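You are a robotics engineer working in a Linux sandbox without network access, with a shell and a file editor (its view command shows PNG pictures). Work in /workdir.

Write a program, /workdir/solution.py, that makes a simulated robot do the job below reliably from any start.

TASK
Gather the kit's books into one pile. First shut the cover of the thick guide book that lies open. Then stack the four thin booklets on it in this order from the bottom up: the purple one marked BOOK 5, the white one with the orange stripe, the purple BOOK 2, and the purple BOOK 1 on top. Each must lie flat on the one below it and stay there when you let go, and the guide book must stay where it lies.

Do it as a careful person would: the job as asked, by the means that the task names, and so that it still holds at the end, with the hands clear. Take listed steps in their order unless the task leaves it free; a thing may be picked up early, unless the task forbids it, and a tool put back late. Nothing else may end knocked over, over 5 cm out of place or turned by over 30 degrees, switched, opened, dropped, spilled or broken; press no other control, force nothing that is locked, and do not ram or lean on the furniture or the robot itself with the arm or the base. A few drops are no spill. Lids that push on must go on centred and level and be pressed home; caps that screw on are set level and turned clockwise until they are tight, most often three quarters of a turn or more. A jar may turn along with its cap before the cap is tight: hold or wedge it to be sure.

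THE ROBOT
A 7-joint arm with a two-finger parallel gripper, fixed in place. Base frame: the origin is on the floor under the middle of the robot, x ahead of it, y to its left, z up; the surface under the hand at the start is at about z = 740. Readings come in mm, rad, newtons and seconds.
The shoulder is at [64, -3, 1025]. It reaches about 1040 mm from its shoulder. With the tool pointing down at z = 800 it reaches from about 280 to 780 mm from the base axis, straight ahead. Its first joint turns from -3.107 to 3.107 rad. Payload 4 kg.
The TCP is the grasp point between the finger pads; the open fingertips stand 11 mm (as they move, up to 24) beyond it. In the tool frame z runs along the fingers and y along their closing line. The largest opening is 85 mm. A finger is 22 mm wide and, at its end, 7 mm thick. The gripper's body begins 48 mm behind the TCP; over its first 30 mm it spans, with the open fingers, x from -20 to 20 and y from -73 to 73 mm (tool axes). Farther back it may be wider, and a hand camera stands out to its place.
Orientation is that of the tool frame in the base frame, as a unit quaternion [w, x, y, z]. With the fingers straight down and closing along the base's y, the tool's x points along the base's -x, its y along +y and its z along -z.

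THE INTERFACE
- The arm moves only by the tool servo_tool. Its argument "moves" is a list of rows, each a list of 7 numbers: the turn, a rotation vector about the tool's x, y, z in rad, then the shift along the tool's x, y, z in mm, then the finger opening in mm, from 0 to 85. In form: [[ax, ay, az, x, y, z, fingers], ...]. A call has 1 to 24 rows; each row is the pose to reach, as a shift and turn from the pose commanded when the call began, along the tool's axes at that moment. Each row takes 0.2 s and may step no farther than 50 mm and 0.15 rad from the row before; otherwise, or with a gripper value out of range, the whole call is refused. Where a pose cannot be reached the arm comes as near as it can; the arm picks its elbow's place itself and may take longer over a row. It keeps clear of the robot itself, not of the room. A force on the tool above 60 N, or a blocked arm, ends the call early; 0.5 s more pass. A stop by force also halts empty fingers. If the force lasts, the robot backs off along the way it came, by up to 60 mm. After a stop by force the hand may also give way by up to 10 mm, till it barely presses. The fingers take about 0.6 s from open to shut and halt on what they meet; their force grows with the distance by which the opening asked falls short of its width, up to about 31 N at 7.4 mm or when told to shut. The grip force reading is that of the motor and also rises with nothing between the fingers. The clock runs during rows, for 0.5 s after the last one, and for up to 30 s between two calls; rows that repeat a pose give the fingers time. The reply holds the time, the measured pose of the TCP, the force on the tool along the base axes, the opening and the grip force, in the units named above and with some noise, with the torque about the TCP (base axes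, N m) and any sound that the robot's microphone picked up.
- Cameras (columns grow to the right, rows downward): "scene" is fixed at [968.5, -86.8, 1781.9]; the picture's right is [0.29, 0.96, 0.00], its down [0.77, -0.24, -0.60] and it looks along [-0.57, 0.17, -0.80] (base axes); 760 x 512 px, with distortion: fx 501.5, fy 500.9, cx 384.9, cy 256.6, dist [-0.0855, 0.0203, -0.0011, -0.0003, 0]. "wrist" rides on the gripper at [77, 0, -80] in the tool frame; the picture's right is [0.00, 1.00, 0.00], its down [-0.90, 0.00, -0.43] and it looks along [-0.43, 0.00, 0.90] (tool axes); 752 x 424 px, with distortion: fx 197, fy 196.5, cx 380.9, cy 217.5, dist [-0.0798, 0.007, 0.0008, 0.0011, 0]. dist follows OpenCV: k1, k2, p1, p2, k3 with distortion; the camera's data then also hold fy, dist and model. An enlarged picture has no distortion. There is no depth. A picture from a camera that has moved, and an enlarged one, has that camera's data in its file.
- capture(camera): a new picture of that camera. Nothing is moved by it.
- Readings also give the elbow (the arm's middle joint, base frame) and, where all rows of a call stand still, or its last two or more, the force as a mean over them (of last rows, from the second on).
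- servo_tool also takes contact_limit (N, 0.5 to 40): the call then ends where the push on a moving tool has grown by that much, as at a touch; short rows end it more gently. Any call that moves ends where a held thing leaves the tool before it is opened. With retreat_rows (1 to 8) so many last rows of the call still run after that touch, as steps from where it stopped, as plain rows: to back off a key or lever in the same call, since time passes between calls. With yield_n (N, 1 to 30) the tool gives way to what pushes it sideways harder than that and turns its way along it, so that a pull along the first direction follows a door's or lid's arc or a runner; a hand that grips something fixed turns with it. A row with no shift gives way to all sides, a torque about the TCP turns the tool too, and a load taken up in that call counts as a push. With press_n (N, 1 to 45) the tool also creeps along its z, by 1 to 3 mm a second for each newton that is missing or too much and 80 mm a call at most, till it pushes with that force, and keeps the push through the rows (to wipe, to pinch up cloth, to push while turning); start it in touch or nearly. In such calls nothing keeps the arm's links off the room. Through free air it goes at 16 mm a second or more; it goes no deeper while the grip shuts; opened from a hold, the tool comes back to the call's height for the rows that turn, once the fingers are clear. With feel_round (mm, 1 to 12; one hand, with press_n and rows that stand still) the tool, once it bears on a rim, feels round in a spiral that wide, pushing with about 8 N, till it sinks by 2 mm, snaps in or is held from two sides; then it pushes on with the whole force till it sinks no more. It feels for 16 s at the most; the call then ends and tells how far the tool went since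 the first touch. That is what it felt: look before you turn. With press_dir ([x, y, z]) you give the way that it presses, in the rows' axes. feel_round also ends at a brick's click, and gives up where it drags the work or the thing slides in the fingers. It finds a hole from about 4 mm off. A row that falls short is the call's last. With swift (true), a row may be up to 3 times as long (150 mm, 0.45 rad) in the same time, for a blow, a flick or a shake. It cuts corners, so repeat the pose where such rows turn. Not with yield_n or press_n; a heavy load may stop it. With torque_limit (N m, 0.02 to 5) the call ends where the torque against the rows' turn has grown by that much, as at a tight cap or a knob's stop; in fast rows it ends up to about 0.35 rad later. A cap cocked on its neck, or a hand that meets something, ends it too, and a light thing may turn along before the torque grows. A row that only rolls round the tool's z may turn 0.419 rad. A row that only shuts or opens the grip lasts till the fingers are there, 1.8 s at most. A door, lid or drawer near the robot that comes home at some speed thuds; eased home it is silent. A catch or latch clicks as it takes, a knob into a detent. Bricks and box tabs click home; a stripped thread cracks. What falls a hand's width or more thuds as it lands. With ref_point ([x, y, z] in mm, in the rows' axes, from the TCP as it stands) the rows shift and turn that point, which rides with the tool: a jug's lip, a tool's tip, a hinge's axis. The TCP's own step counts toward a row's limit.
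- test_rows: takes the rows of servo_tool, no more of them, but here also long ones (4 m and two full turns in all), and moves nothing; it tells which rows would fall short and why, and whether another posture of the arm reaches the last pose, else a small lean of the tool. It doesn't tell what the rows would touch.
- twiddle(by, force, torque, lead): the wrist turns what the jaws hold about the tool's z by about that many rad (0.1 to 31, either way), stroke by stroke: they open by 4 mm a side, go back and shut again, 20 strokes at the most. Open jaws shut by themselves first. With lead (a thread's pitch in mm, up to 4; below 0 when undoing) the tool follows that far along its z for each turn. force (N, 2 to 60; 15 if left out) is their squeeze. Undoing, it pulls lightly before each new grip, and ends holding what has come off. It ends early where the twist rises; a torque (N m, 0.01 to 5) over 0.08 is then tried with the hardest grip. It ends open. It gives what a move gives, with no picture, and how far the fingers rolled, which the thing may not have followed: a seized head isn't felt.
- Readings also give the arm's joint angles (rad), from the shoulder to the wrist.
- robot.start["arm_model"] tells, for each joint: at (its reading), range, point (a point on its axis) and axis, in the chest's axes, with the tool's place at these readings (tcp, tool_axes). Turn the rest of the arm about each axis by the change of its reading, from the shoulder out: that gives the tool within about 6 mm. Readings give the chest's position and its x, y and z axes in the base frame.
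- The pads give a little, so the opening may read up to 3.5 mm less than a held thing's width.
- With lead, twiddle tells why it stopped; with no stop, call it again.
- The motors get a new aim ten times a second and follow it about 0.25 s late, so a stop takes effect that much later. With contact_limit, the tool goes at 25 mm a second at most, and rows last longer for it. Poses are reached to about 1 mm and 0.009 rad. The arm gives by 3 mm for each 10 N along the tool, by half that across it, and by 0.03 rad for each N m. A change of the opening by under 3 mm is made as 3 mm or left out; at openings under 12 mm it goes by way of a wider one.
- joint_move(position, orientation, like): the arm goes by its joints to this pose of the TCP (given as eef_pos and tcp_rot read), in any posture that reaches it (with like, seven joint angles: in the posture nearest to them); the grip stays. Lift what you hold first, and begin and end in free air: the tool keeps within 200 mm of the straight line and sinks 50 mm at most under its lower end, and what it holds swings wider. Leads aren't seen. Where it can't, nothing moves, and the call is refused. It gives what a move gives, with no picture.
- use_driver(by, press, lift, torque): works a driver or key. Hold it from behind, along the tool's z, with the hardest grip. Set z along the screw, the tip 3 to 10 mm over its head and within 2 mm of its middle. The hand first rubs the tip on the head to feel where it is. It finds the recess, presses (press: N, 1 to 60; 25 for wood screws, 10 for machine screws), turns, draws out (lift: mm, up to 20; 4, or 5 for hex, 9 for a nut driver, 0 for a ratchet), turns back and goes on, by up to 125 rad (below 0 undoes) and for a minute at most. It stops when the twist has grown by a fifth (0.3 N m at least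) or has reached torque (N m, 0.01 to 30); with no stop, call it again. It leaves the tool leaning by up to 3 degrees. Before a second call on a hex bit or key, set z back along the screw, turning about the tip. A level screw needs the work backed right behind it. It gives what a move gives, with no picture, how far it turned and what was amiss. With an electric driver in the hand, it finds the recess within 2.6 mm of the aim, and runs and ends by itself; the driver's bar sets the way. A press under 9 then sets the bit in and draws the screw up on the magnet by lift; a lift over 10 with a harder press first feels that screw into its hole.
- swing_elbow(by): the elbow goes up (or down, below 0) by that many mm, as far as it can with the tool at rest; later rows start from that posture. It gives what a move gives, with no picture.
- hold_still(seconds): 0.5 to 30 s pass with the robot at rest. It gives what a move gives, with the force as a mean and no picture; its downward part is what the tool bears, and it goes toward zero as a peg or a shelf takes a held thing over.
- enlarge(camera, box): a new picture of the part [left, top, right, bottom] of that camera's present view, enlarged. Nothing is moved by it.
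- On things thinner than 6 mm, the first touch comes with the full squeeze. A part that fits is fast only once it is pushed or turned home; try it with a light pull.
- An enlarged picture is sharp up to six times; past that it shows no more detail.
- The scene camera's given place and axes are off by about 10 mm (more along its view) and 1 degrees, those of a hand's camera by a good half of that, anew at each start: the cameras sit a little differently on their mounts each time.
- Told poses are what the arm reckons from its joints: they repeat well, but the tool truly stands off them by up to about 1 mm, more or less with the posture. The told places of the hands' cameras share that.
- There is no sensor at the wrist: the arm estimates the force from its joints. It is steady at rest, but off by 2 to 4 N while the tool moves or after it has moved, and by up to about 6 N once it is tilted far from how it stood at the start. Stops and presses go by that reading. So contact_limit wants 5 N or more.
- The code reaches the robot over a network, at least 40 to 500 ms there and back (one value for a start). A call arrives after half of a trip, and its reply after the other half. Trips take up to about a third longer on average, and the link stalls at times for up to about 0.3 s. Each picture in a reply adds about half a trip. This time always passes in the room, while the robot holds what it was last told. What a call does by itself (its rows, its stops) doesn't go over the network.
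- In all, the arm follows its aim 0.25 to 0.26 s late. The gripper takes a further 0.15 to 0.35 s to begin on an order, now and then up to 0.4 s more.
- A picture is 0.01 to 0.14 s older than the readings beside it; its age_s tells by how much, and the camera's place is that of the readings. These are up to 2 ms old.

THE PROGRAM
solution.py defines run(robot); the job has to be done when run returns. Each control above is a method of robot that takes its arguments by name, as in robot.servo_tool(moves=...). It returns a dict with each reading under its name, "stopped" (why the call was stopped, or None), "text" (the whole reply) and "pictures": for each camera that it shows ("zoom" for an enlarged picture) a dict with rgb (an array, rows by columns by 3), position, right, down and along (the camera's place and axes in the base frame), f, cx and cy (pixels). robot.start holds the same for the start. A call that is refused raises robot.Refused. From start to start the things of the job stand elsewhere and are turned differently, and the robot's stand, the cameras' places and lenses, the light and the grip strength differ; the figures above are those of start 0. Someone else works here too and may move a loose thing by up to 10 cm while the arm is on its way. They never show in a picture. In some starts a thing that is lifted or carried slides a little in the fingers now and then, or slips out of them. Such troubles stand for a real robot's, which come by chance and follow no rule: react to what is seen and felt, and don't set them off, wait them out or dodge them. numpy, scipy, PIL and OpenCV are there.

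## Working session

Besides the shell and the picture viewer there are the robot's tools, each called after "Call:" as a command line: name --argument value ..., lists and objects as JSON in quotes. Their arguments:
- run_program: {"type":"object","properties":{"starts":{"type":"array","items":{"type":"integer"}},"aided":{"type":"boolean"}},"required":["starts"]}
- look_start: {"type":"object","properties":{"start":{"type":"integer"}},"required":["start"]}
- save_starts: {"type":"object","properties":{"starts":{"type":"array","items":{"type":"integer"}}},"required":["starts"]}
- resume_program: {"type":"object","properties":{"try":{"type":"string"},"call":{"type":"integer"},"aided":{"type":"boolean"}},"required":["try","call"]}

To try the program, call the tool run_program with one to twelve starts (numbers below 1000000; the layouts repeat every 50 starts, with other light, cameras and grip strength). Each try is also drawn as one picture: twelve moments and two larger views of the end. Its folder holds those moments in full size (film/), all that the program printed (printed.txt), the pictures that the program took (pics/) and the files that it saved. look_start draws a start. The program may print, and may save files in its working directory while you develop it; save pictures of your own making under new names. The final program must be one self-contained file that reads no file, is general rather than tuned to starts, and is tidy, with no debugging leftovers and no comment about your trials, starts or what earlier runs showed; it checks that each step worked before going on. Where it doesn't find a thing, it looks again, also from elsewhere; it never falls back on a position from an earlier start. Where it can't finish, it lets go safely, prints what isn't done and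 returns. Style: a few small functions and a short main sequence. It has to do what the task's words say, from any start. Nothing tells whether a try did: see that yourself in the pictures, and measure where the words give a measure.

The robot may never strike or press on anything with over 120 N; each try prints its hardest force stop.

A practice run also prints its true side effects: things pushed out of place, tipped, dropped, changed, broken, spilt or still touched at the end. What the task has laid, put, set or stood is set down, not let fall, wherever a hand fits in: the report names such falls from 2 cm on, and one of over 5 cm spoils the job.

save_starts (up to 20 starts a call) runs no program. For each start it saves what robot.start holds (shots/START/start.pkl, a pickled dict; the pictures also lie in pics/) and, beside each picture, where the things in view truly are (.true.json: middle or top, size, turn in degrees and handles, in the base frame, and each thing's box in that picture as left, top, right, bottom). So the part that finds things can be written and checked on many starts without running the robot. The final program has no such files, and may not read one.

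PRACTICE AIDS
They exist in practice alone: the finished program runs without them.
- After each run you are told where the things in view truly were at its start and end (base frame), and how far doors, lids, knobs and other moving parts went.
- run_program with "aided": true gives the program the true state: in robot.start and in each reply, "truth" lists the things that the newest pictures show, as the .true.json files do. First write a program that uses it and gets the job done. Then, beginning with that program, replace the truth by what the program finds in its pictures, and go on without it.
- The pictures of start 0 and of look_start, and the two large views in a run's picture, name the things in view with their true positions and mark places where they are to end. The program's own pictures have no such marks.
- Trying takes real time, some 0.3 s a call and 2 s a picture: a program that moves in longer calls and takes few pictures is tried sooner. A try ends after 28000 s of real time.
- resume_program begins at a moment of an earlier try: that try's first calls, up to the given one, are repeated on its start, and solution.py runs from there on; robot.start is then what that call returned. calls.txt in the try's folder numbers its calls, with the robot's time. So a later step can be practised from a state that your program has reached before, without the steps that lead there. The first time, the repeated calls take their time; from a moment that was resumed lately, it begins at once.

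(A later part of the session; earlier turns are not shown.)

```bash
cd /workdir; wc -l final.py; cat final.py
```

```text
831 final.py
"""Shuts the open guide book and stacks the four booklets on it.

A booklet is too flat to be pinched off the table. So it is slid a little over the table's edge, tipped up on one
finger, gripped by its faces and laid on the pile. Each step is planned from a fresh picture of the hand's camera.
Lengths are in mm and angles in rad, in the robot's base frame.
"""
import itertools
from contextlib import suppress
from dataclasses import dataclass, replace

import cv2
import numpy as np
from scipy import ndimage, optimize
from scipy.spatial.transform import Rotation

UP = np.array([0.0, 0.0, 1.0])
TABLE = 740.0
BOOKLET = (250.0, 180.0, 6.0)
GUIDE = (297.0, 210.0, 24.0)
ORDER = ("BOOK 5", "white booklet", "BOOK 2", "BOOK 1")

# A cover is described by rectangles that stand out from their surroundings in a colour channel:
# channel, weight, extent toward the title's end, extent to the left.
LIGHT, WARM, TEAL = 0, 1, 2
ORANGE = ((WARM, 2, 29, 40, -90, 90), (WARM, 2, -50.5, -44.5, 54, 90))
PURPLE = ((WARM, -1, -125, 125, -90, 90), (LIGHT, 1, 29, 40, -90, 90), *ORANGE,
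          (LIGHT, 2, -52, -47.5, -24, 80), (LIGHT, 2, -47.5, 5, -24, -19.5))
WHITE = ((LIGHT, 1.5, -125, 125, -90, 90), (LIGHT, -1, 29, 40, -90, 90), *ORANGE)
OPEN = ((LIGHT, 1, -148.5, 148.5, -105, 105), (TEAL, 1, -150, 150, 105, 200))
SHUT = ((LIGHT, 1, -148.5, 148.5, -105, 92), (TEAL, 1, -148.5, 148.5, 92, 105))
DIGITS = {
    "BOOK 1": """..####... .#####... ######... #..###... ...###... ...###... ...###...
                 ...###... ...###... ...###... ...###... ######### #########""",
    "BOOK 2": """..#####.. .#######. ###..###. ###...### ......### .....###. ....###..
                 ...###... ..###.... .###..... ####..... ######### #########""",
    "BOOK 5": """.#######. ########. ###...... ###...... ###.##... ########. ####.###.
                 ......### ......### ......### ###..#### .#######. ..#####..""",
}
RIM = 7.0  # width of the dark band along the table's edge

SHOULDER = np.array([60.0, 0.0, 1025.0])
UPPER_ARM, FOREARM, HAND = 421.0, 314.5, 309.5
POSTS = (((60.0, 0.0), 48.0), ((-45.0, 175.0), 28.0))  # the arm's foot and the mast: place, radius
MOST_SWING = np.radians(100)  # of the arm to the left, before it meets the mast
HAND_BALLS = np.array([[0, 0, -100, 50], [0, 0, -200, 45], [0, 0, -310, 58], [84, 0, -100, 22], [55, 0, -155, 40]])

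PITCH = np.radians(30)  # slope of a finger that goes under an edge
TILT = np.radians(18)  # slope of a carried booklet
GAPE = 48.0  # opening of the fingers round an edge
BITE = 28.0  # length of finger under an edge
CREEP = 9.0  # how far a booklet slides from the hand while it is taken up and let down
OVERHANG = 45.0  # of a booklet over the table's edge, where it is taken
PRESS_DEPTH = 4.5  # how far the fingers are aimed into a booklet to slide it
TURN_RATE = np.radians(0.17)  # by which a booklet follows the fingers' turn, for each mm that it slides


class Stuck(Exception):
    """The job cannot go on."""


class Stopped(Exception):
    """A move ended early or fell short."""


# ---------------------------------------------------------------- geometry

def unit(v):
    return v / np.linalg.norm(v)


def heading(angle):
    return np.array([np.cos(angle), np.sin(angle), 0.0])


def spin(vector):
    return cv2.Rodrigues(np.asarray(vector, float))[0]


def turn_between(a, b):
    return Rotation.from_matrix(a.T @ b).as_rotvec()


def wrap(angle, period=2 * np.pi):
    return (angle + period / 2) % period - period / 2


def axes(z, x):
    """Tool axes with the fingers along z and the camera toward x."""
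    z = unit(z)
    x = unit(x - z * (z @ x))
    return np.column_stack([x, np.cross(z, x), z])


@dataclass
class Book:
    """A book lying flat: the middle of its top face, and the way its title end points."""
    name: str
    size: tuple
    pattern: tuple
    centre: np.ndarray
    yaw: float = 0.0

    def half(self, angle):
        """How far the outline reaches from the middle in this direction."""
        return (self.size[0] * abs(np.cos(angle - self.yaw)) + self.size[1] * abs(np.sin(angle - self.yaw))) / 2

    def shifted(self, by):
        return replace(self, centre=self.centre + by)

    def at_height(self, z):
        return self.shifted(UP * (z - self.centre[2]))

    def covers(self, points, margin=0.0):
        """Whether points lie over the outline, widened by the margin."""
        return np.all([abs((points - self.centre) @ heading(self.yaw + k * np.pi / 2)) < self.size[k] / 2 + margin
                       for k in (0, 1)], 0)

    def gap(self, other):
        """Free distance between two outlines, below zero where they overlap."""
        normals = [book.yaw + k * np.pi / 2 for book in (self, other) for k in (0, 1)]
        return np.max([abs((self.centre - other.centre) @ heading(a)) - self.half(a) - other.half(a) for a in normals], 0)

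    def overlaps(self, other):
        return self.gap(other) < -5


def open_cover(guide):
    """The place that the guide's cover takes up while it lies open."""
    return guide.shifted(heading(guide.yaw + np.pi / 2) * GUIDE[1])


# ---------------------------------------------------------------- the arm

def reach_angles(wrist):
    """The arm's swing, its lean and the elbow's bend that bring the wrist this far from the shoulder, elbow up."""
    far = np.linalg.norm(wrist, axis=-1)
    bend = np.arccos(np.clip((far**2 - UPPER_ARM**2 - FOREARM**2) / (2 * UPPER_ARM * FOREARM), -1, 1))
    lean = np.arccos(wrist[..., 2] / far) - np.arctan2(FOREARM * np.sin(bend), UPPER_ARM + FOREARM * np.cos(bend))
    return np.arctan2(wrist[..., 1], wrist[..., 0]), lean, bend


def posture(p, R):
    """Six joint angles that give this tool pose with the elbow straight up."""
    swing, lean, bend = reach_angles(p - HAND * R[:, 2] - SHOULDER)
    forearm = Rotation.from_euler("ZY", [swing, lean + bend]).as_matrix()
    return np.array([swing, lean, bend, *Rotation.from_matrix(forearm.T @ R @ spin(np.pi * UP)).as_euler("ZYZ")])


def tool_pose(q):
    """The inverse of posture()."""
    upper, forearm = Rotation.from_euler("ZY", [[q[0], q[1]], [q[0], q[1] + q[2]]]).as_matrix()
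    R = forearm @ Rotation.from_euler("ZYZ", q[3:]).as_matrix() @ spin(np.pi * UP)
    return SHOULDER + UPPER_ARM * upper[:, 2] + FOREARM * forearm[:, 2] + HAND * R[:, 2], R


def clearance(poses, offsets=0.0):
    """The least room that these poses leave to the robot's own posts and to the ends of the arm's reach and twist."""
    p, R = np.array([pose[0] for pose in poses]) + offsets, np.array([pose[1] for pose in poses])
    wrist = p - HAND * R[:, :, 2] - SHOULDER
    far, (swing, lean, bend) = np.linalg.norm(wrist, axis=-1), reach_angles(wrist)
    balls = p[..., None, :2] + (HAND_BALLS[:, :3] @ R.transpose(0, 2, 1))[..., :2]
    posts = [(np.linalg.norm(balls - at, axis=-1) - HAND_BALLS[:, 3]).min(-1) - radius for at, radius in POSTS]
    x, y, z = R[:, :, 2].T
    cocked_back = z * np.sin(lean + bend) - (x * np.cos(swing) + y * np.sin(swing)) * np.cos(lean + bend)
    return np.min([far - 250, 725 - far, 200 * (MOST_SWING - swing), 150 * (0.6 - cocked_back), *posts], axis=(0, -1))


def fingertip(opening):
    """How far the fingertips stand beyond the TCP."""
    return 24 - 57 * (1 - np.sqrt(1 - ((opening / 2 - 5) / 57) ** 2))


def finger_under(point, R, top, opening, bite=BITE):
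    """The pose in which the lower finger bears a point, `bite` behind its tip; `top` is roughly the way to the other."""
    across = R[:, 1] * np.sign(R[:, 1] @ top)
    return point + R[:, 2] * (bite - fingertip(opening)) + across * opening / 2, R, opening


def moved(pose, by):
    return pose[0] + by, pose[1], pose[2]


class Arm:
    """Moves the tool through poses (position, axes, opening) in the base frame."""

    def __init__(self, robot):
        self.robot = robot
        self.opening = 85.0
        self.read(robot.start)

    def read(self, reply):
        self.reply = reply
        self.p = np.array(reply["eef_pos"], float)
        self.R = Rotation.from_quat(reply["tcp_rot"], scalar_first=True).as_matrix()
        return reply

    @property
    def pose(self):
        return self.p, self.R, self.opening

    def follow(self, poses, step=45.0, slack=8.0, **options):
        """Goes straight from pose to pose; raises Stopped where that fails."""
        rows = []
        for (p, R, w), (p1, R1, w1) in zip([self.pose, *poses], poses):
            turn = turn_between(R, R1)
            n = int(max(np.linalg.norm(p1 - p) / step, np.linalg.norm(turn) / 0.13)) + 1
            rows += [(p + (p1 - p) * t, R @ spin(turn * t), w + (w1 - w) * t) for t in np.arange(1, n + 1) / n]
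        for first in range(0, len(rows), 24):
            part = rows[first:first + 24]
            moves = [[*turn_between(self.R, R), *(self.R.T @ (p - self.p)), np.clip(w, 0, 85)] for p, R, w in part]
            try:
                reply = self.read(self.robot.servo_tool(moves=np.array(moves).tolist(), **options))
            except self.robot.Refused as refusal:
                raise Stopped(str(refusal)) from None
            self.opening = min(reply["width"], 85.0) if reply["stopped"] else part[-1][2]
            if reply["stopped"] or np.linalg.norm(self.p - part[-1][0]) > slack:
                raise Stopped(reply["stopped"] or "the arm fell short")

    def travel(self, pose):
        """Crosses free air by way of elbow-up postures, never lower than both ends; failing that, by the joints."""
        begin, end = posture(self.p, self.R), posture(*pose[:2])
        roll = -self.reply["joint angles"][6]
        begin[5] = roll + wrap(begin[5] - roll)
        poses = []
        for t in np.linspace(0, 1, int(np.abs(end - begin).max() / 0.08) + 2)[1:]:
            p, R = tool_pose(begin + (end - begin) * t)
            p[2] = max(p[2], min(self.p[2], pose[0][2]))
            poses.append((p, R, pose[2]))
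        self.opening = pose[2]
        try:
            self.follow([*poses, pose], slack=15.0)
        except Stopped:
            self.rise(120)
            self.unfold(moved(pose, UP * 100))
            self.follow([pose], slack=15.0)

    def unfold(self, pose):
        """Goes to a pose in free air by the joints, into the elbow-up posture, if that is possible."""
        swing, lean, bend, twist, tip, roll = posture(*pose[:2])
        with suppress(self.robot.Refused):
            self.read(self.robot.joint_move(position=pose[0].tolist(), like=[swing, lean, 0.0, bend, -twist, tip, -roll],
                                            orientation=Rotation.from_matrix(pose[1]).as_quat(scalar_first=True).tolist()))

    def touch_down(self, most):
        """Sinks until the tool meets something; tells whether it did."""
        try:
            self.follow([moved(self.pose, -UP * most)], step=4.0, contact_limit=6.0)
        except Stopped as stop:
            return "force" in str(stop)
        return False

    def withdraw(self, pose, step=25.0):
        """A move away from things; letting go of them may end a call, so it goes on."""
        for _ in range(3):
            try:
                return self.follow([pose], step=step)
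            except Stopped:
                continue

    def rise(self, by):
        self.withdraw(moved(self.pose, UP * by))

    def holds_booklet(self):
        return 3 < self.reply["width"] < 9


# ---------------------------------------------------------------- pictures

def project(picture, points):
    """The pixels of points; off the picture where they lie too far to the side of the camera."""
    local = (points - picture["position"]) @ np.column_stack([picture["right"], picture["down"], picture["along"]])
    seen = local[..., 2] > 0.35 * np.linalg.norm(local, axis=-1)
    x, y = (local[..., i] / np.where(seen, local[..., 2], np.inf) for i in (0, 1))
    k1, k2, p1, p2, k3 = picture.get("dist", np.zeros(5))
    r = x * x + y * y
    radial = 1 + r * (k1 + r * (k2 + r * k3))
    u = (x * radial + 2 * p1 * x * y + p2 * (r + 2 * x * x)) * picture["f"] + picture["cx"]
    v = (y * radial + 2 * p2 * x * y + p1 * (r + 2 * y * y)) * picture.get("fy", picture["f"]) + picture["cy"]
    return np.where(seen[..., None], np.stack([u, v], -1), -100.0)


def ticks(reach, scale):
    return np.arange(-int(reach / scale), int(reach / scale) + 1) * scale


def grid(centre, reach, scale, yaw=0.0):
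    """Points on a level grid whose first axis runs along the yaw."""
    along, across = (ticks(r, scale)[:, None] for r in reach)
    return centre + along[:, None] * heading(yaw) + across * heading(yaw + np.pi / 2)


def colours(picture, points):
    """Green (LIGHT), red against blue (WARM) and green against red (TEAL) at a grid of points; NaN where unseen."""
    r, g, b = np.log(picture["rgb"].astype(np.float32) + 10).transpose(2, 0, 1)
    pixels = project(picture, points).astype(np.float32)
    return cv2.remap(np.dstack([g, r - b, 3 * (g - r)]), pixels, None, cv2.INTER_LINEAR, borderValue=(np.nan,) * 3)


def slopes(view, scale):
    """The view's gradients along its two axes, levelled so that every clear edge counts about one."""
    blur = max(1.5 / scale, 0.8)
    gradient = np.array(np.gradient(ndimage.gaussian_filter(view, (blur, blur, 0)), axis=(0, 1)))
    return np.nan_to_num(gradient / np.sqrt((gradient**2).sum(0) + (0.06 / blur) ** 2))


def stencil(pattern, steps):
    """A pattern drawn on a square grid."""
    def cover(low, high):
        half = (steps[1] - steps[0]) / 2
        return np.clip((np.minimum(steps + half, high) - np.maximum(steps - half, low)) / (2 * half), 0, 1)

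    drawn = np.zeros((len(steps), len(steps), 3), np.float32)
    for channel, weight, u0, u1, v0, v1 in pattern:
        drawn[..., channel] += weight * np.outer(cover(u0, u1), cover(v0, v1))
    return drawn


def matches(picture, book, turns, reach, scale, count=1):
    """The best poses for the book among these turns and the shifts within reach, each after its score.

    The score is the share of the pattern's edges that the picture shows: the flux of its slopes into the rectangles.
    """
    steps = ticks(max(np.hypot(max(-u0, u1), max(-v0, v1)) for _, _, u0, u1, v0, v1 in book.pattern) + 2 * scale, scale)
    places = grid(book.centre, np.add(reach, steps[-1]), scale)
    channels = sorted({rectangle[0] for rectangle in book.pattern})
    along, across = slopes(colours(picture, places)[..., channels], scale)
    inflow = -np.gradient(along, axis=0) - np.gradient(across, axis=1)
    length = sum(abs(weight) * 2 * (u1 - u0 + v1 - v0) for _, weight, u0, u1, v0, v1 in book.pattern) / scale
    drawn, middle = stencil(book.pattern, steps)[..., channels], len(steps) // 2
    yaws = book.yaw + np.radians(turns)
    turned = [cv2.warpAffine(drawn, cv2.getRotationMatrix2D((middle, middle), np.degrees(yaw), 1), drawn.shape[:2])
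              for yaw in yaws]
    scores = np.array([cv2.matchTemplate(inflow, template, cv2.TM_CCORR) for template in turned]) / length
< truncated lines 336-521 >
...):
        angle = np.radians(degrees)
        along = shut * np.cos(angle) + UP * np.sin(angle)
        top = (UP * np.cos(angle) - shut * np.sin(angle)) * np.sign(np.cos(angle))
        x = np.cross(top, z)
        return finger_under(hinge + out * GUIDE[0] / 2 + radius * along, axes(z, -x * np.sign(x @ along)), top, opening, 20.0)

    hooked = moved(bearing(175, 60), -UP * (7 + 6 * abs(np.tan(skew))))
    before = moved(hooked, -z * 45)
    last = np.degrees(np.arcsin(18 / radius))
    arc = [bearing(a, np.interp(abs(a - 90), [15, 70], [28, 60])) for a in [*range(175, 95, -5), *np.linspace(80, last, 16)]]
    free = moved(arc[-1], out * 38)
    return [moved(before, UP * 90), before, hooked], arc, [free, moved(free, UP * 100)]


def plan_cover(guide):
    """The swing with the most room, as far from the hinge and as square to the edge as that allows."""
    def merit(choice):
        room = clearance(sum(cover_swing(guide, *choice), []))
        return min(room, 30) + choice[0] / 15 - 12 * abs(choice[1])
    return cover_swing(guide, *max(itertools.product((80, 110, 140, 170), np.radians(range(-40, 41, 10))), key=merit))


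# ---------------------------------------------------------------- taking and laying a booklet

@dataclass
class Grip:
    """A hold on a booklet's edge: the edge's inward normal from the booklet's yaw, the place along it, the hand's slant."""
    side: float
    along: float
    slant: float

    def edge_point(self, book, tilt=0.0):
        """Where the finger bears the edge when the booklet is tipped up about the opposite edge."""
        normal = book.yaw + self.side
        depth, left = book.half(normal), heading(normal + np.pi / 2)
        pivot = book.centre - UP * BOOKLET[2] + heading(normal) * depth
        return pivot + left * self.along - spin(left * tilt) @ heading(normal) * 2 * depth

    def axes(self, book, share):
        """From a sloping finger under the flat booklet (share 0) to pads in the tipped booklet's plane (share 1)."""
        normal = book.yaw + self.side
        aim = normal + self.slant
        flat = axes(heading(aim), heading(aim + np.copysign(np.pi / 2, self.slant)))
        sloping = spin(heading(aim + np.pi / 2) * PITCH) @ flat
        return sloping @ spin(turn_between(sloping, spin(heading(normal + np.pi / 2) * TILT) @ flat) * share)

    def bearing(self, book, share, opening=GAPE):
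        """The open hand with the edge resting on its lower finger; at share 1 it has only to shut."""
        corner = 11 * abs(np.tan(self.slant)) * np.sin(PITCH) * (1 - share)
        tilt = (TILT - (GAPE - BOOKLET[2]) / (4 * book.half(book.yaw + self.side))) * share
        return finger_under(self.edge_point(book, tilt) - UP * corner, self.axes(book, share), UP, opening)

    def holding(self, book):
        return *self.bearing(book, 1)[:2], 0.0

    def approach(self, book):
        under = moved(self.bearing(book, 0, 85.0), -UP * 6)
        before = moved(under, -under[1][:, 2] * 60)
        return [moved(before, UP * 90), before, under]

    def carry(self, book, goal):
        """Up, and across at a little more than the pile's height."""
        poses = []
        for t in np.linspace(0, 1, 7):
            centre = book.centre + (goal.centre - book.centre) * t
            centre[2] = goal.centre[2] + 22
            poses.append(self.holding(replace(book, centre=centre, yaw=book.yaw + (goal.yaw - book.yaw) * t)))
        return poses

    def release(self, goal):
        """Lowers the edge on the lower finger, and draws the finger out just above the pile."""
        low = moved(finger_under(self.edge_point(goal), self.axes(goal, 0), UP, GAPE), UP * (BITE * np.sin(PITCH) + 10))
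        free = moved(low, -heading(goal.yaw + self.side) * (BITE + 12))
        return [self.bearing(goal, 1), low, free, moved(free, UP * 100)]


def slide_corners(shift):
    """A slide's start, bend and end: it goes toward the table's edge early, clear of the things farther in."""
    bend = np.clip(shift, [-np.inf, -60, 0], [np.inf, 60, 0])
    return np.stack([0 * shift, bend, shift], -2)


def possible_slides(book, grip, others, edge):
    """Shifts that bring the gripped edge over the table's edge and keep clear of the other books."""
    outward = edge - OVERHANG - grip.edge_point(book)[0]
    sideways = np.arange(-1000.0, 300.0, 10.0)
    shifts = np.column_stack([np.full_like(sideways, outward), sideways, 0 * sideways])
    if -7 < outward < 9:
        shifts[sideways == 0] = 0
    ends = book.centre + shifts
    free = (ends[:, 0] > edge + 30) & (ends[:, 1] <= max(book.centre[1], 450)) & (ends[:, 1] > others[0].centre[1])
    corners = slide_corners(shifts)
    swept = book.shifted(np.linspace(corners[:, :-1], corners[:, 1:], 20))
    for other in others:
        free &= swept.gap(other).min((0, 2)) >= min(book.gap(other) - 1, 14)
    return shifts[free]


def plan_move(book, pile, others, edge, slants_used=(), slides=0):
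    """Chooses where to slide the booklet first, how to hold it and how to lay it; it shuns what has not worked."""
    side = wrap(-book.yaw) - wrap(-book.yaw, np.pi / 2)
    square = wrap(pile.yaw - book.yaw, np.pi / 2)
    plans = []
    for along in np.linspace(-1, 1, 5) * (book.half(book.yaw + side + np.pi / 2) - 34):
        shifts = possible_slides(book, Grip(side, along, 0), [pile, *others], edge)
        for slant, quarter in itertools.product(np.radians([-48, -35, -20, -5, 5, 20, 35, 48]), (-1, 0, 1)):
            grip = Grip(side, along, slant)
            yaw = book.yaw + square + quarter * np.pi / 2
            goal = replace(book, centre=pile.centre + UP * BOOKLET[2] - heading(yaw + side) * CREEP, yaw=yaw)
            poses = [*grip.approach(book), *grip.carry(book, goal), *grip.release(goal)]
            share = np.r_[np.ones(3), np.linspace(1, 0, 7), np.zeros(4)]
            room = clearance(poses, shifts[:, None] * share[:, None])
            crosswise = abs(wrap(goal.yaw - pile.yaw, np.pi)) > 1
            way = np.abs(book.centre[1] + shifts[:, 1] - pile.centre[1])
            merit = np.minimum(room, 25) - 40 * crosswise - 12 * shifts.any(1) - abs(along) / 15 - 5 * abs(slant) - way / 60
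            merit -= 15 * slants_used.count(slant) + 3 * slides**2 * (np.abs(shifts[:, 1]) > 15)
            plans += [(merit[i], shifts[i], grip, goal) for i in np.flatnonzero(room > 0)]
    return max(plans, key=lambda plan: plan[0], default=(-np.inf, None, None, None))


# ---------------------------------------------------------------- the steps

def pressing(point, yaw):
    """The pose with the shut fingertips on this point, leaning outward only as far as the reach needs."""
    away = (point - SHOULDER) * [1, 1, 0]
    lean = np.arcsin(np.clip((np.linalg.norm(away) - 680) / (HAND + 24), 0, 0.7))
    R = spin(np.cross(unit(away), UP) * lean) @ axes(-UP, heading(yaw))
    return point - R[:, 2] * fingertip(0) + UP * 11 * np.sin(lean), R, 0.0


def feel_top(arm, spot):
    """Sets the shut fingers down on this spot; returns the hand's yaw and by how much higher than thought they stand."""
    yaw = np.arctan2(spot[1], spot[0] - SHOULDER[0])
    arm.travel(pressing(spot + UP * 90, yaw))
    arm.follow([pressing(spot + UP * 12, yaw)])
    if not arm.touch_down(spot[2] + 22 - TABLE):
        raise Stopped("nothing is under the fingers")
    return yaw, (arm.p - pressing(spot, yaw)[0])[2]


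def drag(arm, eyes, book, corners, turn=0.0, pace=12.0):
    """Presses on the booklet and draws it through a list of shifts; while it slides it turns with the fingers."""
    path = []
    for begin, end in zip(corners, corners[1:]):
        path += list(np.linspace(begin, end, int(np.linalg.norm(end - begin) / pace) + 2)[1:])
    path = [corners[0], corners[0], 0.3 * path[0], *path]
    turns = np.r_[0, 0, np.linspace(0, turn, len(path) - 2)]
    yaw, higher = feel_top(arm, book.centre)
    eyes.confirm(book)
    poses = [pressing(book.centre + by + UP * (higher - PRESS_DEPTH), yaw + angle) for by, angle in zip(path, turns)]
    arm.follow(poses[:24], step=49.0, slack=25.0)
    arm.rise(90)


def nudge(arm, eyes, book, shift, turn, stroke):
    """Shifts a booklet gently and turns it, with as many strokes to and fro as the turn needs."""
    strokes = round((abs(turn) / TURN_RATE - np.linalg.norm(shift)) / np.linalg.norm(2 * stroke) + 0.3)
    drag(arm, eyes, book, [0 * shift, shift, *[shift + stroke, shift] * strokes], turn)


def straighten(arm, eyes, book, edge):
    """Turns a booklet square to the table's edge, and brings it over the edge."""
    turn = -wrap(book.yaw, np.pi / 2)
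    outward = edge - OVERHANG + replace(book, yaw=book.yaw + turn).half(0) - book.centre[0]
    nudge(arm, eyes, book, heading(0) * outward, turn, heading(0) * 32)


def slide(arm, eyes, book, shift, home):
    """Slides a booklet briskly; one that has caught on the table is drawn back toward its home first, for a run-up."""
    corners = slide_corners(shift)
    back = np.clip(0.7 * (home - book.centre)[1], -90, 90)
    if back * shift[1] < 0 and min(abs(back), abs(shift[1])) > 15:
        corners[1] = shift[0], back, 0
    drag(arm, eyes, book, corners, pace=40.0)


def pull_off(arm, book, pile, caught):
    """Draws a booklet that leans on the pile off it; with a run-up where its low edge has caught on the table."""
    points = grid(book.at_height(pile.centre[2] + BOOKLET[2]).centre, np.divide(BOOKLET[:2], 2) - 20, 4.0, book.yaw)
    feel_top(arm, min(points[~pile.covers(points, 5)], key=lambda point: np.linalg.norm(point - pile.centre)))
    shifts = 0, 0, -14 * caught, -14 * caught, min(35 - book.gap(pile), 110)
    poses = [moved(arm.pose, heading(np.pi / 2) * y) for y in shifts]
    arm.follow(poses, step=30.0 if caught else 6.0, slack=80.0, press_n=12.0)
    arm.rise(90)


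def take(arm, eyes, book, grip):
    """Puts a finger under the overhanging edge, tips the booklet up and shuts the fingers on it."""
    hover, before, under = grip.approach(book)
    arm.travel(hover)
    arm.follow([before])
    eyes.confirm(book)
    try:
        arm.follow([under], step=12.0)
        arm.follow([grip.bearing(book, t, np.interp(t, [0.3, 1], [85, GAPE])) for t in np.linspace(0, 1, 11)], step=12.0)
        arm.follow([grip.holding(book)] * 3)
        if not arm.holds_booklet():
            raise Stopped("the fingers have missed it")
    except Stopped:
        arm.withdraw((arm.p, arm.R, max(arm.opening, GAPE)))
        arm.withdraw(moved(arm.pose, -arm.R[:, 2] * 55), step=8.0)
        raise


def lay(arm, grip, goal):
    """Stands the low edge down, lowers the held edge and draws the finger out."""
    opened, low, free, above = grip.release(goal)
    with suppress(Stopped):
        arm.follow([grip.holding(goal)], step=6.0)
    if not arm.holds_booklet():
        raise Stopped("it has slipped out")
    with suppress(Stopped):
        arm.follow([(*opened[:2], opening) for opening in (12, 20, 28, 36, 42, GAPE, GAPE)])
    arm.withdraw(low, step=8.0)
    arm.withdraw(free, step=6.0)
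    arm.withdraw(above)


def lift_over(arm, eyes, book, grip, goal):
    """Carries the booklet to its goal; if the way is barred, it is laid back."""
    take(arm, eyes, book, grip)
    way = grip.carry(book, goal)
    try:
        arm.follow(way, step=30.0)
    except Stopped:
        if arm.holds_booklet():
            arm.withdraw(way[0])
            lay(arm, grip, book)
        raise
    lay(arm, grip, goal)


def shut_guide(arm, eyes, guide):
    """Swings the cover over until the guide is seen to be shut; returns the shut guide."""
    for _ in range(5):
        guide = eyes.find(replace(guide, pattern=OPEN), replace(guide, pattern=SHUT))
        if guide.pattern is SHUT and not cover_lies_out(eyes.picture(), guide):
            return guide.at_height(TABLE + GUIDE[2])
        (hover, before, hooked), arc, (free, above) = plan_cover(guide)
        try:
            arm.travel(hover)
            eyes.confirm(guide)
            arm.follow([before])
            arm.follow([hooked], step=12.0)
            arm.follow(arc, step=25.0)
            arm.follow([free], step=5.0)
            arm.follow([above])
        except Stopped as stop:
            print(f"cover: {stop}")
            arm.withdraw(moved(arm.pose, -arm.R[:, 2] * 40), step=8.0)
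            arm.rise(90)
    raise Stuck("the cover does not shut")


def find_booklet(eyes, book, pile):
    """Finds a booklet where it lies, on the table or on the pile."""
    def possible(found):
        return found.overlaps(pile) if found.centre[2] > pile.centre[2] else not pile.covers(found.centre)
    return eyes.find(*[book.at_height(z + BOOKLET[2]) for z in (TABLE, pile.centre[2])], possible=possible)


def stack(arm, eyes, book, pile, others, edge):
    """Brings one booklet onto the pile; it looks after every step, and goes on from what it sees."""
    home, slants_used, slides, tolerance = book.centre, [], 0, 14.0
    for _ in range(24):
        last, book = book, find_booklet(eyes, book, pile)
        off, askew = (pile.centre - book.centre) * [1, 1, 0], wrap(pile.yaw - book.yaw, np.pi / 2)
        try:
            if pile.covers(book.centre, -20):
                if np.linalg.norm(off) < tolerance and abs(askew) < tolerance / 80:
                    return
                tolerance += 2
                nudge(arm, eyes, book, off, askew, heading(pile.yaw) * 24)
                continue
            if book.overlaps(pile):
                pull_off(arm, book, pile, caught=np.linalg.norm(book.centre - last.centre) < 8)
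                continue
            merit, shift, grip, goal = plan_move(book, pile, others, edge, slants_used, slides)
            if merit < -5 and abs(wrap(book.yaw, np.pi / 2)) > np.radians(4):
                straighten(arm, eyes, book, edge)
            elif grip is None:
                raise Stuck(f"no way to take {book.name}")
            elif shift.any():
                slide(arm, eyes, book, shift, home)
                book, slides = book.shifted(shift), slides + 1
            else:
                slants_used.append(grip.slant)
                lift_over(arm, eyes, book, grip, goal)
                book = goal
        except Stopped as stop:
            print(f"{book.name}: {stop}")
            arm.rise(90)
    raise Stuck(f"{book.name} does not come to lie on the pile")


def run(robot):
    arm = Arm(robot)
    eyes = Eyes(arm)
    to_do = ["shut the guide", *[f"stack {name}" for name in ORDER]]
    try:
        arm.unfold(viewpoint(np.array([600, 0, TABLE]), 440))
        eyes.calibrate()
        guide, booklets, edge = eyes.survey()
        pile = shut_guide(arm, eyes, guide)
        to_do.pop(0)
        while booklets:
            stack(arm, eyes, booklets.pop(0), pile, booklets, edge)
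            pile = pile.shifted(UP * BOOKLET[2])
            to_do.pop(0)
        print("The guide is shut and the four booklets are stacked on it.")
    except Stuck as reason:
        print(f"Stopped: {reason}. Not done: {', '.join(to_do)}.")
```

```bash
cd /workdir; cat tail.py; echo ------; cat slip.py; echo -----; cat solution.py | tail -60; ls; ls runs | tail -30
```

```text
# ---- development log
import pickle as _pk, time as _tm
_LOG=[]; _Z=[]; _OUT=[]
def _say(s): _OUT.append(s)
def _wrapf(name,fmt):
    f=globals()[name]
    def g(*a,**k):
        _say(fmt(*a,**k)); return f(*a,**k)
    globals()[name]=g
_d=np.degrees
_wrapf('slide',lambda arm,eyes,book,shift,home:'slide %.0f %.0f'%(*shift[:2],))
_wrapf('nudge',lambda arm,eyes,book,shift,turn,stroke:'NUDGE %.0f %.0f %.0f'%(*shift[:2],_d(turn)))
_wrapf('lift_over',lambda arm,eyes,book,g,goal:'lift a%.0f s%.0f t%.0f'%(g.along,_d(g.slant),_d(goal.yaw-book.yaw)))
_wrapf('pull_off',lambda *a,caught:'PULL'+'R'*int(caught))
_wrapf('stack',lambda arm,eyes,book,*a:'\n'+book.name[-1]+':')
_find=Eyes.find
def _f(s,*G,**K):
    n=len(_LOG); b=_find(s,*G,**K); g=G[0]
    _say('[%.0f %.0f %.0f%s%s]'%(*(b.centre-g.centre)[:2],_d(wrap(b.yaw-g.yaw)),'^'*int(b.centre[2]>765),'+'*(len(_LOG)-n-1))); _LOG[-1]['found']=dict(vars(b)); return b
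Eyes.find=_f
_pic=Eyes.picture
def _p(s):
    p=_pic(s); _LOG.append(dict(pic=p,t=s.arm.reply['time'],w=s.arm.reply['width'])); return p
Eyes.picture=_p
_rt=read_title
def read_title(picture,book):
    r=_rt(picture,book); _Z.append((colours(picture, grid(digit_place(book), (16, 13), 0.48, book.yaw))[..., LIGHT],r,book.name))
    if r is None: _say('?')
    return r
_sv=Eyes.survey
def _s(s):
    r=_sv(s); _say('n%d edge %.1f err%s'%(len(_LOG),r[2],np.round(s.error[3:]).astype(int))); return r
Eyes.survey=_s
_J=[]
_uf=Arm.unfold
def _u(s,p):
    a=s.reply; _uf(s,p); _say('UNFOLD'+'x'*(a is s.reply))
Arm.unfold=_u
_rd=Arm.read
def _r(s,reply):
    import sys
    f=sys._getframe(1); n=[]
    while f and len(n)<3: n.append(f.f_code.co_name); f=f.f_back
    r=_rd(s,reply); _J.append(('<'.join(n[1:]),reply['time'],s.p,s.R,reply['joint angles'],reply['elbow'],reply['stopped'] if 'stopped' in reply else None,reply['width'],reply['wrist_force'])); return r
Arm.read=_r
_run=run; _print=print
def print(s): _say('<'+s[:110]+'>')
def run(robot):
    try: _run(robot)
    finally:
        _print(' '.join(_OUT),'t%.0f'%_LOG[-1]['t'],'elbow %.0f j3 %.1f'%(min(j[5][2] for j in _J[1:]),max(abs(j[4][2]) for j in _J[1:]))); _pk.dump((_LOG,_Z),open('log.pkl','wb')); _pk.dump(_J,open('joints.pkl','wb'))
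------

# ---- test of the recovery: the first carry of each booklet lets go on the way
_DROP={'BOOK 5':3,'white booklet':4,'BOOK 2':2,'BOOK 1':4}
_lift=lift_over
def lift_over(arm,eyes,book,grip,goal):
    k=_DROP.pop(book.name,None)
    if k is None: return _lift(arm,eyes,book,grip,goal)
    _say('DROP%d'%k)
    take(arm,eyes,book,grip)
    way=grip.carry(book,goal)
    arm.follow(way[:k+1],step=30.)
    arm.withdraw((arm.p,arm.R,20.))
    arm.withdraw(moved(arm.pose,-arm.R[:,2]*42),step=45.)
    arm.withdraw((arm.p+UP*25,arm.R,0.))
    arm.follow([moved(w,UP*25) for w in way[k+1:]],step=30.)
    raise Stopped('it has slipped out')
-----
                tolerance += 2
                nudge(arm, eyes, book, off, askew, heading(pile.yaw) * 24)
                continue
            if book.overlaps(pile):
                pull_off(arm, book, pile, caught=np.linalg.norm(book.centre - last.centre) < 8)
                continue
            merit, shift, grip, goal = plan_move(book, pile, others, edge, slants_used, slides)
            if merit < -5 and abs(wrap(book.yaw, np.pi / 2)) > np.radians(4):
                straighten(arm, eyes, book, edge)
            elif grip is None:
                raise Stuck(f"no way to take {book.name}")
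            elif shift.any():
                slide(arm, eyes, book, shift, home)
                book, slides = book.shifted(shift), slides + 1
            else:
                slants_used.append(grip.slant)
                lift_over(arm, eyes, book, grip, goal)
                book = goal
        except Stopped as stop:
            print(f"{book.name}: {stop}")
            arm.rise(90)
    raise Stuck(f"{book.name} does not come to lie on the pile")


def run(robot):
    arm = Arm(robot)
    eyes = Eyes(arm)
    to_do = ["shut the guide", *[f"stack {name}" for name in ORDER]]
    try:
        arm.unfold(viewpoint(np.array([600, 0, TABLE]), 440))
        eyes.calibrate()
        guide, booklets, edge = eyes.survey()
        pile = shut_guide(arm, eyes, guide)
        to_do.pop(0)
        while booklets:
            stack(arm, eyes, booklets.pop(0), pile, booklets, edge)
            pile = pile.shifted(UP * BOOKLET[2])
            to_do.pop(0)
        print("The guide is shut and the four booklets are stacked on it.")
    except Stuck as reason:
        print(f"Stopped: {reason}. Not done: {', '.join(to_do)}.")


def run(robot):
    from PIL import Image
    arm=Arm(robot); arm.opening=0.
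    pile=Book('guide',GUIDE,SHUT,np.array([500.0, -321.39162850125973, 764.0]),-3.141593)
    book=Book('BOOK 5',BOOKLET,PURPLE,np.array([424.74999999999994, 2.6083714987402686, 746.0]),1.570796)
    grip=Grip(-np.pi/2,91.,np.radians(-35)); goal=replace(book,centre=pile.centre+UP*6-heading(-np.pi/2)*CREEP,yaw=0.)
    print(grip.holding(book)[0],arm.p)
    ims=[]
    def shot():
        p=robot.capture(camera='scene')['pictures']['scene']
        c=project(p,np.array([470,-170,770.])).astype(int)
        ims.append(robot.enlarge(camera='scene',box=[int(c[0]-110),int(c[1]-80),int(c[0]+110),int(c[1]+80)])['pictures']['zoom']['rgb'])
    shot()
    for w in grip.carry(book,goal)[:5]:
        arm.follow([w],step=30.); shot(); print(arm.reply['width'],arm.reply['wrist_force'],arm.reply['wrist_torque'],[(t['centre'],t.get('yaw')) for t in arm.reply.get('truth',[]) if t['name']=='plan booklet' and t['centre'][1]<150])
    ims=[cv2.resize(i,(440,320)) for i in ims]
    Image.fromarray(np.vstack([np.hstack(ims[:3]),np.hstack(ims[3:])])).save('carry_steps.png')
__pycache__
aided.py
base.py
data.py
final.py
final_v1.py
final_v2.py
jl.py
jl2.py
jl3.py
lib.py
manip.py
mont.py
my
offl.py
offl2.py
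pics
runs
shots
slip.py
solution.py
start0
steps.py
summ.py
t1.py
t10.py
t2.py
t3.py
t4.py
t5.py
t6.py
t7.py
t8.py
t9.py
tail.py
vision.py
zz.py
035_start12
035_start22
035_start6
036_start6
037_start12
038_start6
039_start12
040_start6
041_start22
042_start6
043_start54
043_start55
043_start57
043_start58
043_start59
043_start62
043_start63
043_start64
043_start69
043_start74
043_start79
043_start81
044_start109
044_start114
044_start131
044_start159
044_start164
044_start59
045_start159
046_start159
```

```bash
cd /workdir; sed -n 334,525p final.py
```

```text
    places, best, found = places[middle:-middle, middle:-middle], scores.max(0), []
    for _ in range(count):
        i, j = np.unravel_index(best.argmax(), best.shape)
        found.append((best[i, j], replace(book, centre=places[i, j], yaw=wrap(yaws[scores[:, i, j].argmax()]))))
        best[np.linalg.norm(places - places[i, j], axis=-1) < 140] = 0
    return found


def search(picture, book, reach, least):
    """Scores and poses of all books of this kind within reach, turned any way."""
    rough = matches(picture, book, np.arange(0, 360, 5), reach, 5.0, count=3 if book.pattern is PURPLE else 1)
    fine = [matches(picture, near, ticks(4, 0.5), (9, 9), 1.5)[0] for score, near in rough if score > 0.6 * least]
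    return [(score, seen) for score, seen in fine if score > least]


def books_in(picture, least):
    """Scores and poses of the books that lie on the table under the camera."""
    below = np.array([430, picture["position"][1], TABLE])
    kinds = [Book("guide", GUIDE, OPEN, below + UP * (GUIDE[2] - 2)),
             Book("white booklet", BOOKLET, WHITE, below + UP * BOOKLET[2]),
             Book("purple booklet", BOOKLET, PURPLE, below + UP * BOOKLET[2])]
    return [found for kind in kinds for found in search(picture, kind, (180, 560), least)]


def digit_place(book):
    return book.centre + heading(book.yaw) * 83.6 - heading(book.yaw + np.pi / 2) * 6


def read_title(picture, book):
    """The name of a purple booklet, or None where its digit is not clear."""
    def strokes(image, blur):
        return ndimage.gaussian_filter(image, blur) - ndimage.gaussian_filter(image, 4.5)

    view = strokes(np.nan_to_num(colours(picture, grid(digit_place(book), (16, 13), 0.48, book.yaw))[..., LIGHT]), 1.0)
    likeness = []
    for name, rows in DIGITS.items():
        digit = np.kron([[mark == "#" for mark in row] for row in rows.split()], np.ones((2, 2), np.float32))
        likeness.append((cv2.matchTemplate(view, strokes(np.pad(digit, 3), 1.5), cv2.TM_CCOEFF_NORMED).max(), name))
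    (best, name), (second, _) = sorted(likeness, reverse=True)[:2]
    return name if best > 0.65 and best > second + 0.18 else None


def looks_white(picture, book):
    """Whether an orange stripe crosses a white ground where the booklet has its stripe."""
    rows = colours(picture, grid(book.centre + heading(book.yaw) * 34.5, (20, 70), 5.0, book.yaw))
    stripe, ground = np.nanmedian(rows[len(rows) // 2], 0), np.nanmedian(rows[[0, -1]], (0, 1))
    return stripe[WARM] > ground[WARM] + 0.2 and ground[LIGHT] > stripe[LIGHT] - 0.15


def cover_lies_out(picture, guide):
    """Whether the blue-grey inside of the guide's cover shows beside its hinge."""
    top, beside = [colours(picture, grid(book.centre, (120, 60), 5.0, guide.yaw)) for book in (guide, open_cover(guide))]
    return np.nanmedian(beside[..., TEAL]) > np.nanmedian(top[..., TEAL]) + 0.18


def corrected(picture, error):
    """The picture with its camera turned and shifted on its mount, in the tool's axes."""
    tool = picture["tool"]
    turn = tool @ spin(error[:3]) @ tool.T
    return {**picture, "position": picture["position"] + tool @ error[3:],
            **{axis: turn @ picture[axis] for axis in ("right", "down", "along")}}


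def relocated(picture, place, error):
    """Where a point seen in this picture lies at its height, given the camera's error on its mount."""
    true = corrected(picture, error)
    ray = sum(true[axis] * (picture[axis] @ (place - picture["position"])) for axis in ("right", "down", "along"))
    return true["position"] + ray * (place[2] - true["position"][2]) / ray[2]


def mount_error(sightings):
    """The camera's error on its mount that best brings together the sightings of one book in different pictures."""
    spread = np.array([0.01, 0.01, 0.01, 6.0, 6.0, 10.0])
    pairs = [(i, j) for i, j in itertools.combinations(range(len(sightings)), 2)
             if np.linalg.norm(sightings[i][1].centre - sightings[j][1].centre) < 60]

    def misfit(error):
        places = [relocated(picture, book.centre, error * spread)[:2] for picture, book in sightings]
        return np.concatenate([error, *[(places[i] - places[j]) / 2.5 for i, j in pairs]])

    return optimize.least_squares(misfit, np.zeros(6), loss="soft_l1").x * spread


def table_edge(pictures, guide, booklets):
    """The x at which the dark floor gives way to the table, beside the books."""
    points = grid(np.array([np.mean([book.centre[0] for book in booklets]) - 100, 0, TABLE]), (90, 1000), 1.5)
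    bare = ~np.any([book.covers(points, 20) for book in (guide, open_cover(guide), *booklets)], 0)
    views = [colours(picture, points) for picture in pictures]
    steps = sum(np.nansum(slopes(view, 1.5)[0, ..., LIGHT] * np.exp(view[..., LIGHT]) * bare, 1) for view in views)
    return points[ndimage.gaussian_filter(steps, 3).argmax(), 0, 0] - RIM


def viewpoint(point, height, roll=0.0):
    """A pose from which the hand's camera looks down on a point, past the open fingers."""
    away = (point - SHOULDER) * [1, 1, 0]
    camera = SHOULDER * [1, 1, 0] + unit(away) * np.clip(np.linalg.norm(away), 340, 690) + UP * (TABLE + height)
    R = axes(point - camera, spin(UP * roll) @ away) @ spin([0, np.radians(10), 0])
    return camera - R @ [77, 0, -80], R, 85.0


class Eyes:
    """Finds the books with the hand's camera."""

    def __init__(self, arm):
        self.arm = arm
        self.error = np.zeros(6)
        self.doubted = np.zeros(3)

    def picture(self):
        return corrected({**self.arm.robot.capture(camera="wrist")["pictures"]["wrist"], "tool": self.arm.R}, self.error)

    def view_from(self, pose):
        with suppress(Stopped):
            self.arm.travel(pose)
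        return self.picture()

    def name_of(self, picture, book):
        """Which book a match is, if any; the title of a purple one is read in an enlarged part of the present view."""
        if book.pattern is not PURPLE:
            return book.name if book.size == GUIDE or looks_white(picture, book) else None
        size = np.array(picture["rgb"].shape[1::-1])
        corner = np.clip(project(picture, digit_place(book)) - size / 12, 0, size - size // 6 - 1).astype(int)
        zoom = self.arm.robot.enlarge(camera="wrist", box=np.r_[corner, corner + size // 6].tolist())["pictures"]["zoom"]
        return read_title(corrected({**zoom, "tool": self.arm.R}, self.error), book)

    def overview(self, y, roll):
        return self.view_from(viewpoint(np.array([430, y, TABLE]), 440, roll))

    def calibrate(self):
        """Finds how the camera sits on its mount, by looking at the booklets from several sides."""
        pictures = [self.overview(y, roll) for y, roll in ((520, -0.6), (250, -1.4), (-100, 0), (200, 1.2))]
        for least in (0.42, 0.56):
            self.error += mount_error([(picture, book) for picture in [corrected(p, self.error) for p in pictures]
                                       for _, book in books_in(picture, least) if book.size == BOOKLET])

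    def survey(self):
        """Looks along the table until all books are seen; returns the guide, the booklets and the table's edge."""
        pictures, best = [], {}
        for y, roll in ((450, -0.6), (100, 0), (-350, 0.3), (650, 0), (280, 0), (-120, 0), (-550, 0.6)):
            pictures.append(self.overview(y, roll))
            for score, book in books_in(pictures[-1], 0.5):
                same = [known.name for _, known in best.values() if np.linalg.norm(known.centre - book.centre) < 15]
                name = same[0] if same else self.name_of(pictures[-1], book)
                if name and score > best.get(name, [0])[0]:
                    best[name] = score, replace(book, name=name)
            missing = [name for name in ("guide", *ORDER) if name not in best]
            if len(pictures) >= 3 and not missing:
                guide, *booklets = [best[name][1] for name in ("guide", *ORDER)]
                return guide, booklets, table_edge(pictures, guide, booklets)
        raise Stuck("cannot find " + ", ".join(missing))

    def find(self, *guesses, possible=lambda book: True):
        """Looks for a book, from above its last place and then from elsewhere; the guesses differ in look or height."""
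        last = guesses[0]
        least = 0.5 if last.size == GUIDE else 0.35
        for offset in (0, 170, -140, 380, -350, 600, 60):
            middle = last.centre + [0, offset, 0]
            picture = self.view_from(viewpoint(middle, 340))
            seen = [found for guess in guesses for found in search(picture, guess.shifted([0, offset, 0]), (160, 320), least)]
            for _, book in sorted(seen, key=lambda found: np.linalg.norm(found[1].centre[:2] - last.centre[:2]) / 1500 - found[0]):
                if possible(book) and self.name_of(picture, book) == last.name:
                    return book
        raise Stuck("cannot find " + last.name)

    def confirm(self, book):
        """A last look from close by; raises Stopped if the book seems to have been moved since it was found."""
        if np.linalg.norm(book.centre - self.doubted) < 8:
            return
        picture = self.picture()
        here = matches(picture, book, ticks(3, 3.0), (9, 9), 3.0)[0][0]
        elsewhere = matches(picture, book, ticks(42, 3.0), (120, 120), 3.0)[0][0]
        if elsewhere > here + 0.03:
            self.doubted = book.centre
            raise Stopped("it has been moved")


# ---------------------------------------------------------------- the guide's cover

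def cover_swing(guide, radius, skew):
    """Poses that hook the open cover by its nearer side edge, swing it over and slide out from under it."""
    shut = heading(guide.yaw - np.pi / 2)
    hinge = guide.at_height(TABLE + GUIDE[2]).centre - shut * GUIDE[1] / 2
    out = heading(guide.yaw) * np.sign(heading(guide.yaw) @ (SHOULDER - hinge))
    z = spin(UP * skew) @ -out * np.cos(PITCH) - UP * np.sin(PITCH)

    def bearing(degrees, opening):
        angle = np.radians(degrees)
        along = shut * np.cos(angle) + UP * np.sin(angle)
        top = (UP * np.cos(angle) - shut * np.sin(angle)) * np.sign(np.cos(angle))
        x = np.cross(top, z)
        return finger_under(hinge + out * GUIDE[0] / 2 + radius * along, axes(z, -x * np.sign(x @ along)), top, opening, 20.0)
```

View /workdir/runs/046_start159/carry_steps.png

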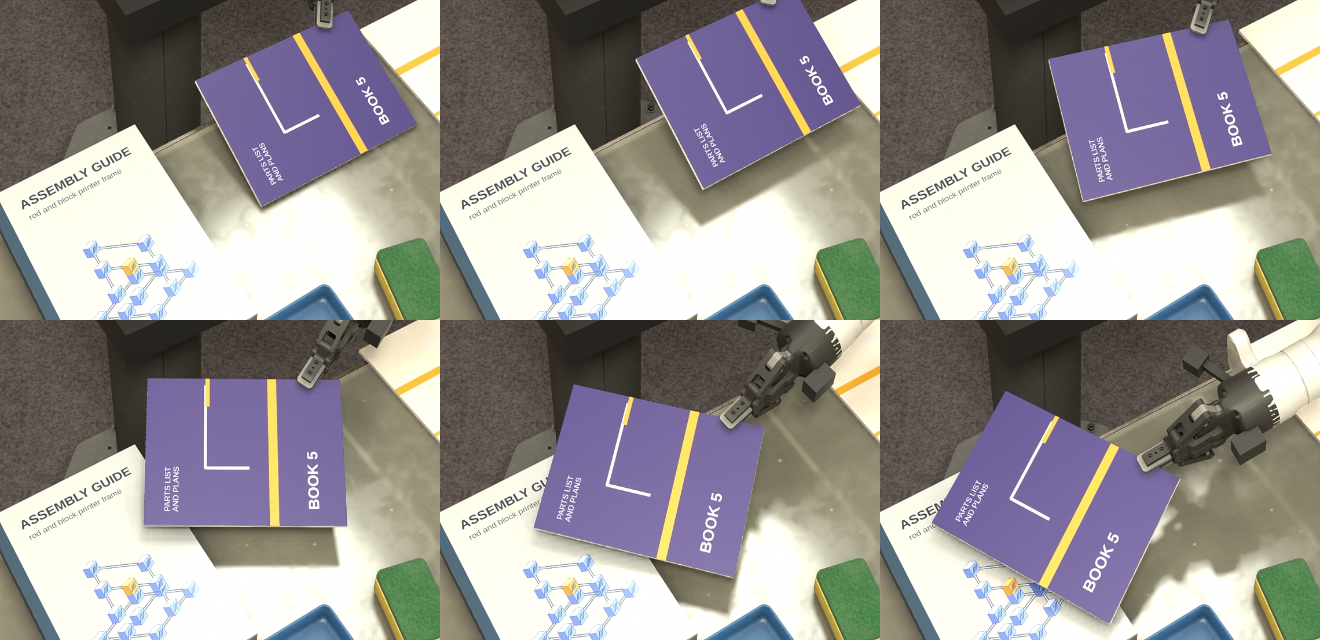

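```bash
cd /workdir; sed -n 44,66p runs/044_start159/calls.txt | cut -c1-260; cat runs/044_start159/printed.txt; ls runs/044_start159 runs/044_start159/film
```

```text
44 122.8 s servo_tool
45 122.9 s capture
46 124.6 s enlarge
47 131.4 s servo_tool
48 132.4 s servo_tool
49 134.1 s servo_tool
50 138.7 s joint_move
51 140.1 s servo_tool
52 141.1 s servo_tool
53 141.2 s capture
54 143.2 s servo_tool
55 146.0 s servo_tool
56 147.7 s servo_tool
57 152.5 s servo_tool
58 153.9 s servo_tool
59 156.1 s servo_tool
60 157.3 s servo_tool
61 159.4 s servo_tool
62 160.8 s servo_tool
63 166.2 s servo_tool
64 168.4 s servo_tool
65 168.6 s capture
66 169.8 s enlarge
UNFOLD n7 edge 379.7 err[-6  7 10] [-2 0 0] [2 0 0] 
5: [-2 0 0] slide -52 20 [0 -3 0] lift a91 s-35 t-90 UNFOLD [86 -20 43^] NUDGE -86 11 -43 [-26 3 -4^] NUDGE -60 8 -39 [-66 16 9^] NUDGE 6 -8 41 [-4 -8 8^] NUDGE 10 0 34 [5 -2 5^] NUDGE 5 2 29 [-5 0 7^] NUDGE 10 2 23 <BOOK 5: it has been moved> [-2 0 0^] NUDGE 12 2 23 [14 2 5^] 
t: [0 0 0] slide -29 -350 [2 8 10] lift a0 s35 t-10 [14 -6 0^] 
2: [0 -2 0] slide -30 -530 [2 4 -0] lift a0 s48 t0 [0 -2 -2^] 
1: [0 0 0] slide -30 -730 [-2 6 2] lift a0 s35 t-2 [12 0 -1^] <The guide is shut and the four booklets are stacked on it.> t483 elbow 1024 j3 1.8
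runs/044_start159:
calls.txt
film
film.png
joints.pkl
log.pkl
pics
printed.txt
solution.py

runs/044_start159/film:
00_0s.png
01_50s.png
02_77s.png
03_99s.png
04_120s.png
05_156s.png
06_185s.png
07_233s.png
08_278s.png
09_347s.png
10_409s.png
11_484s.png
```

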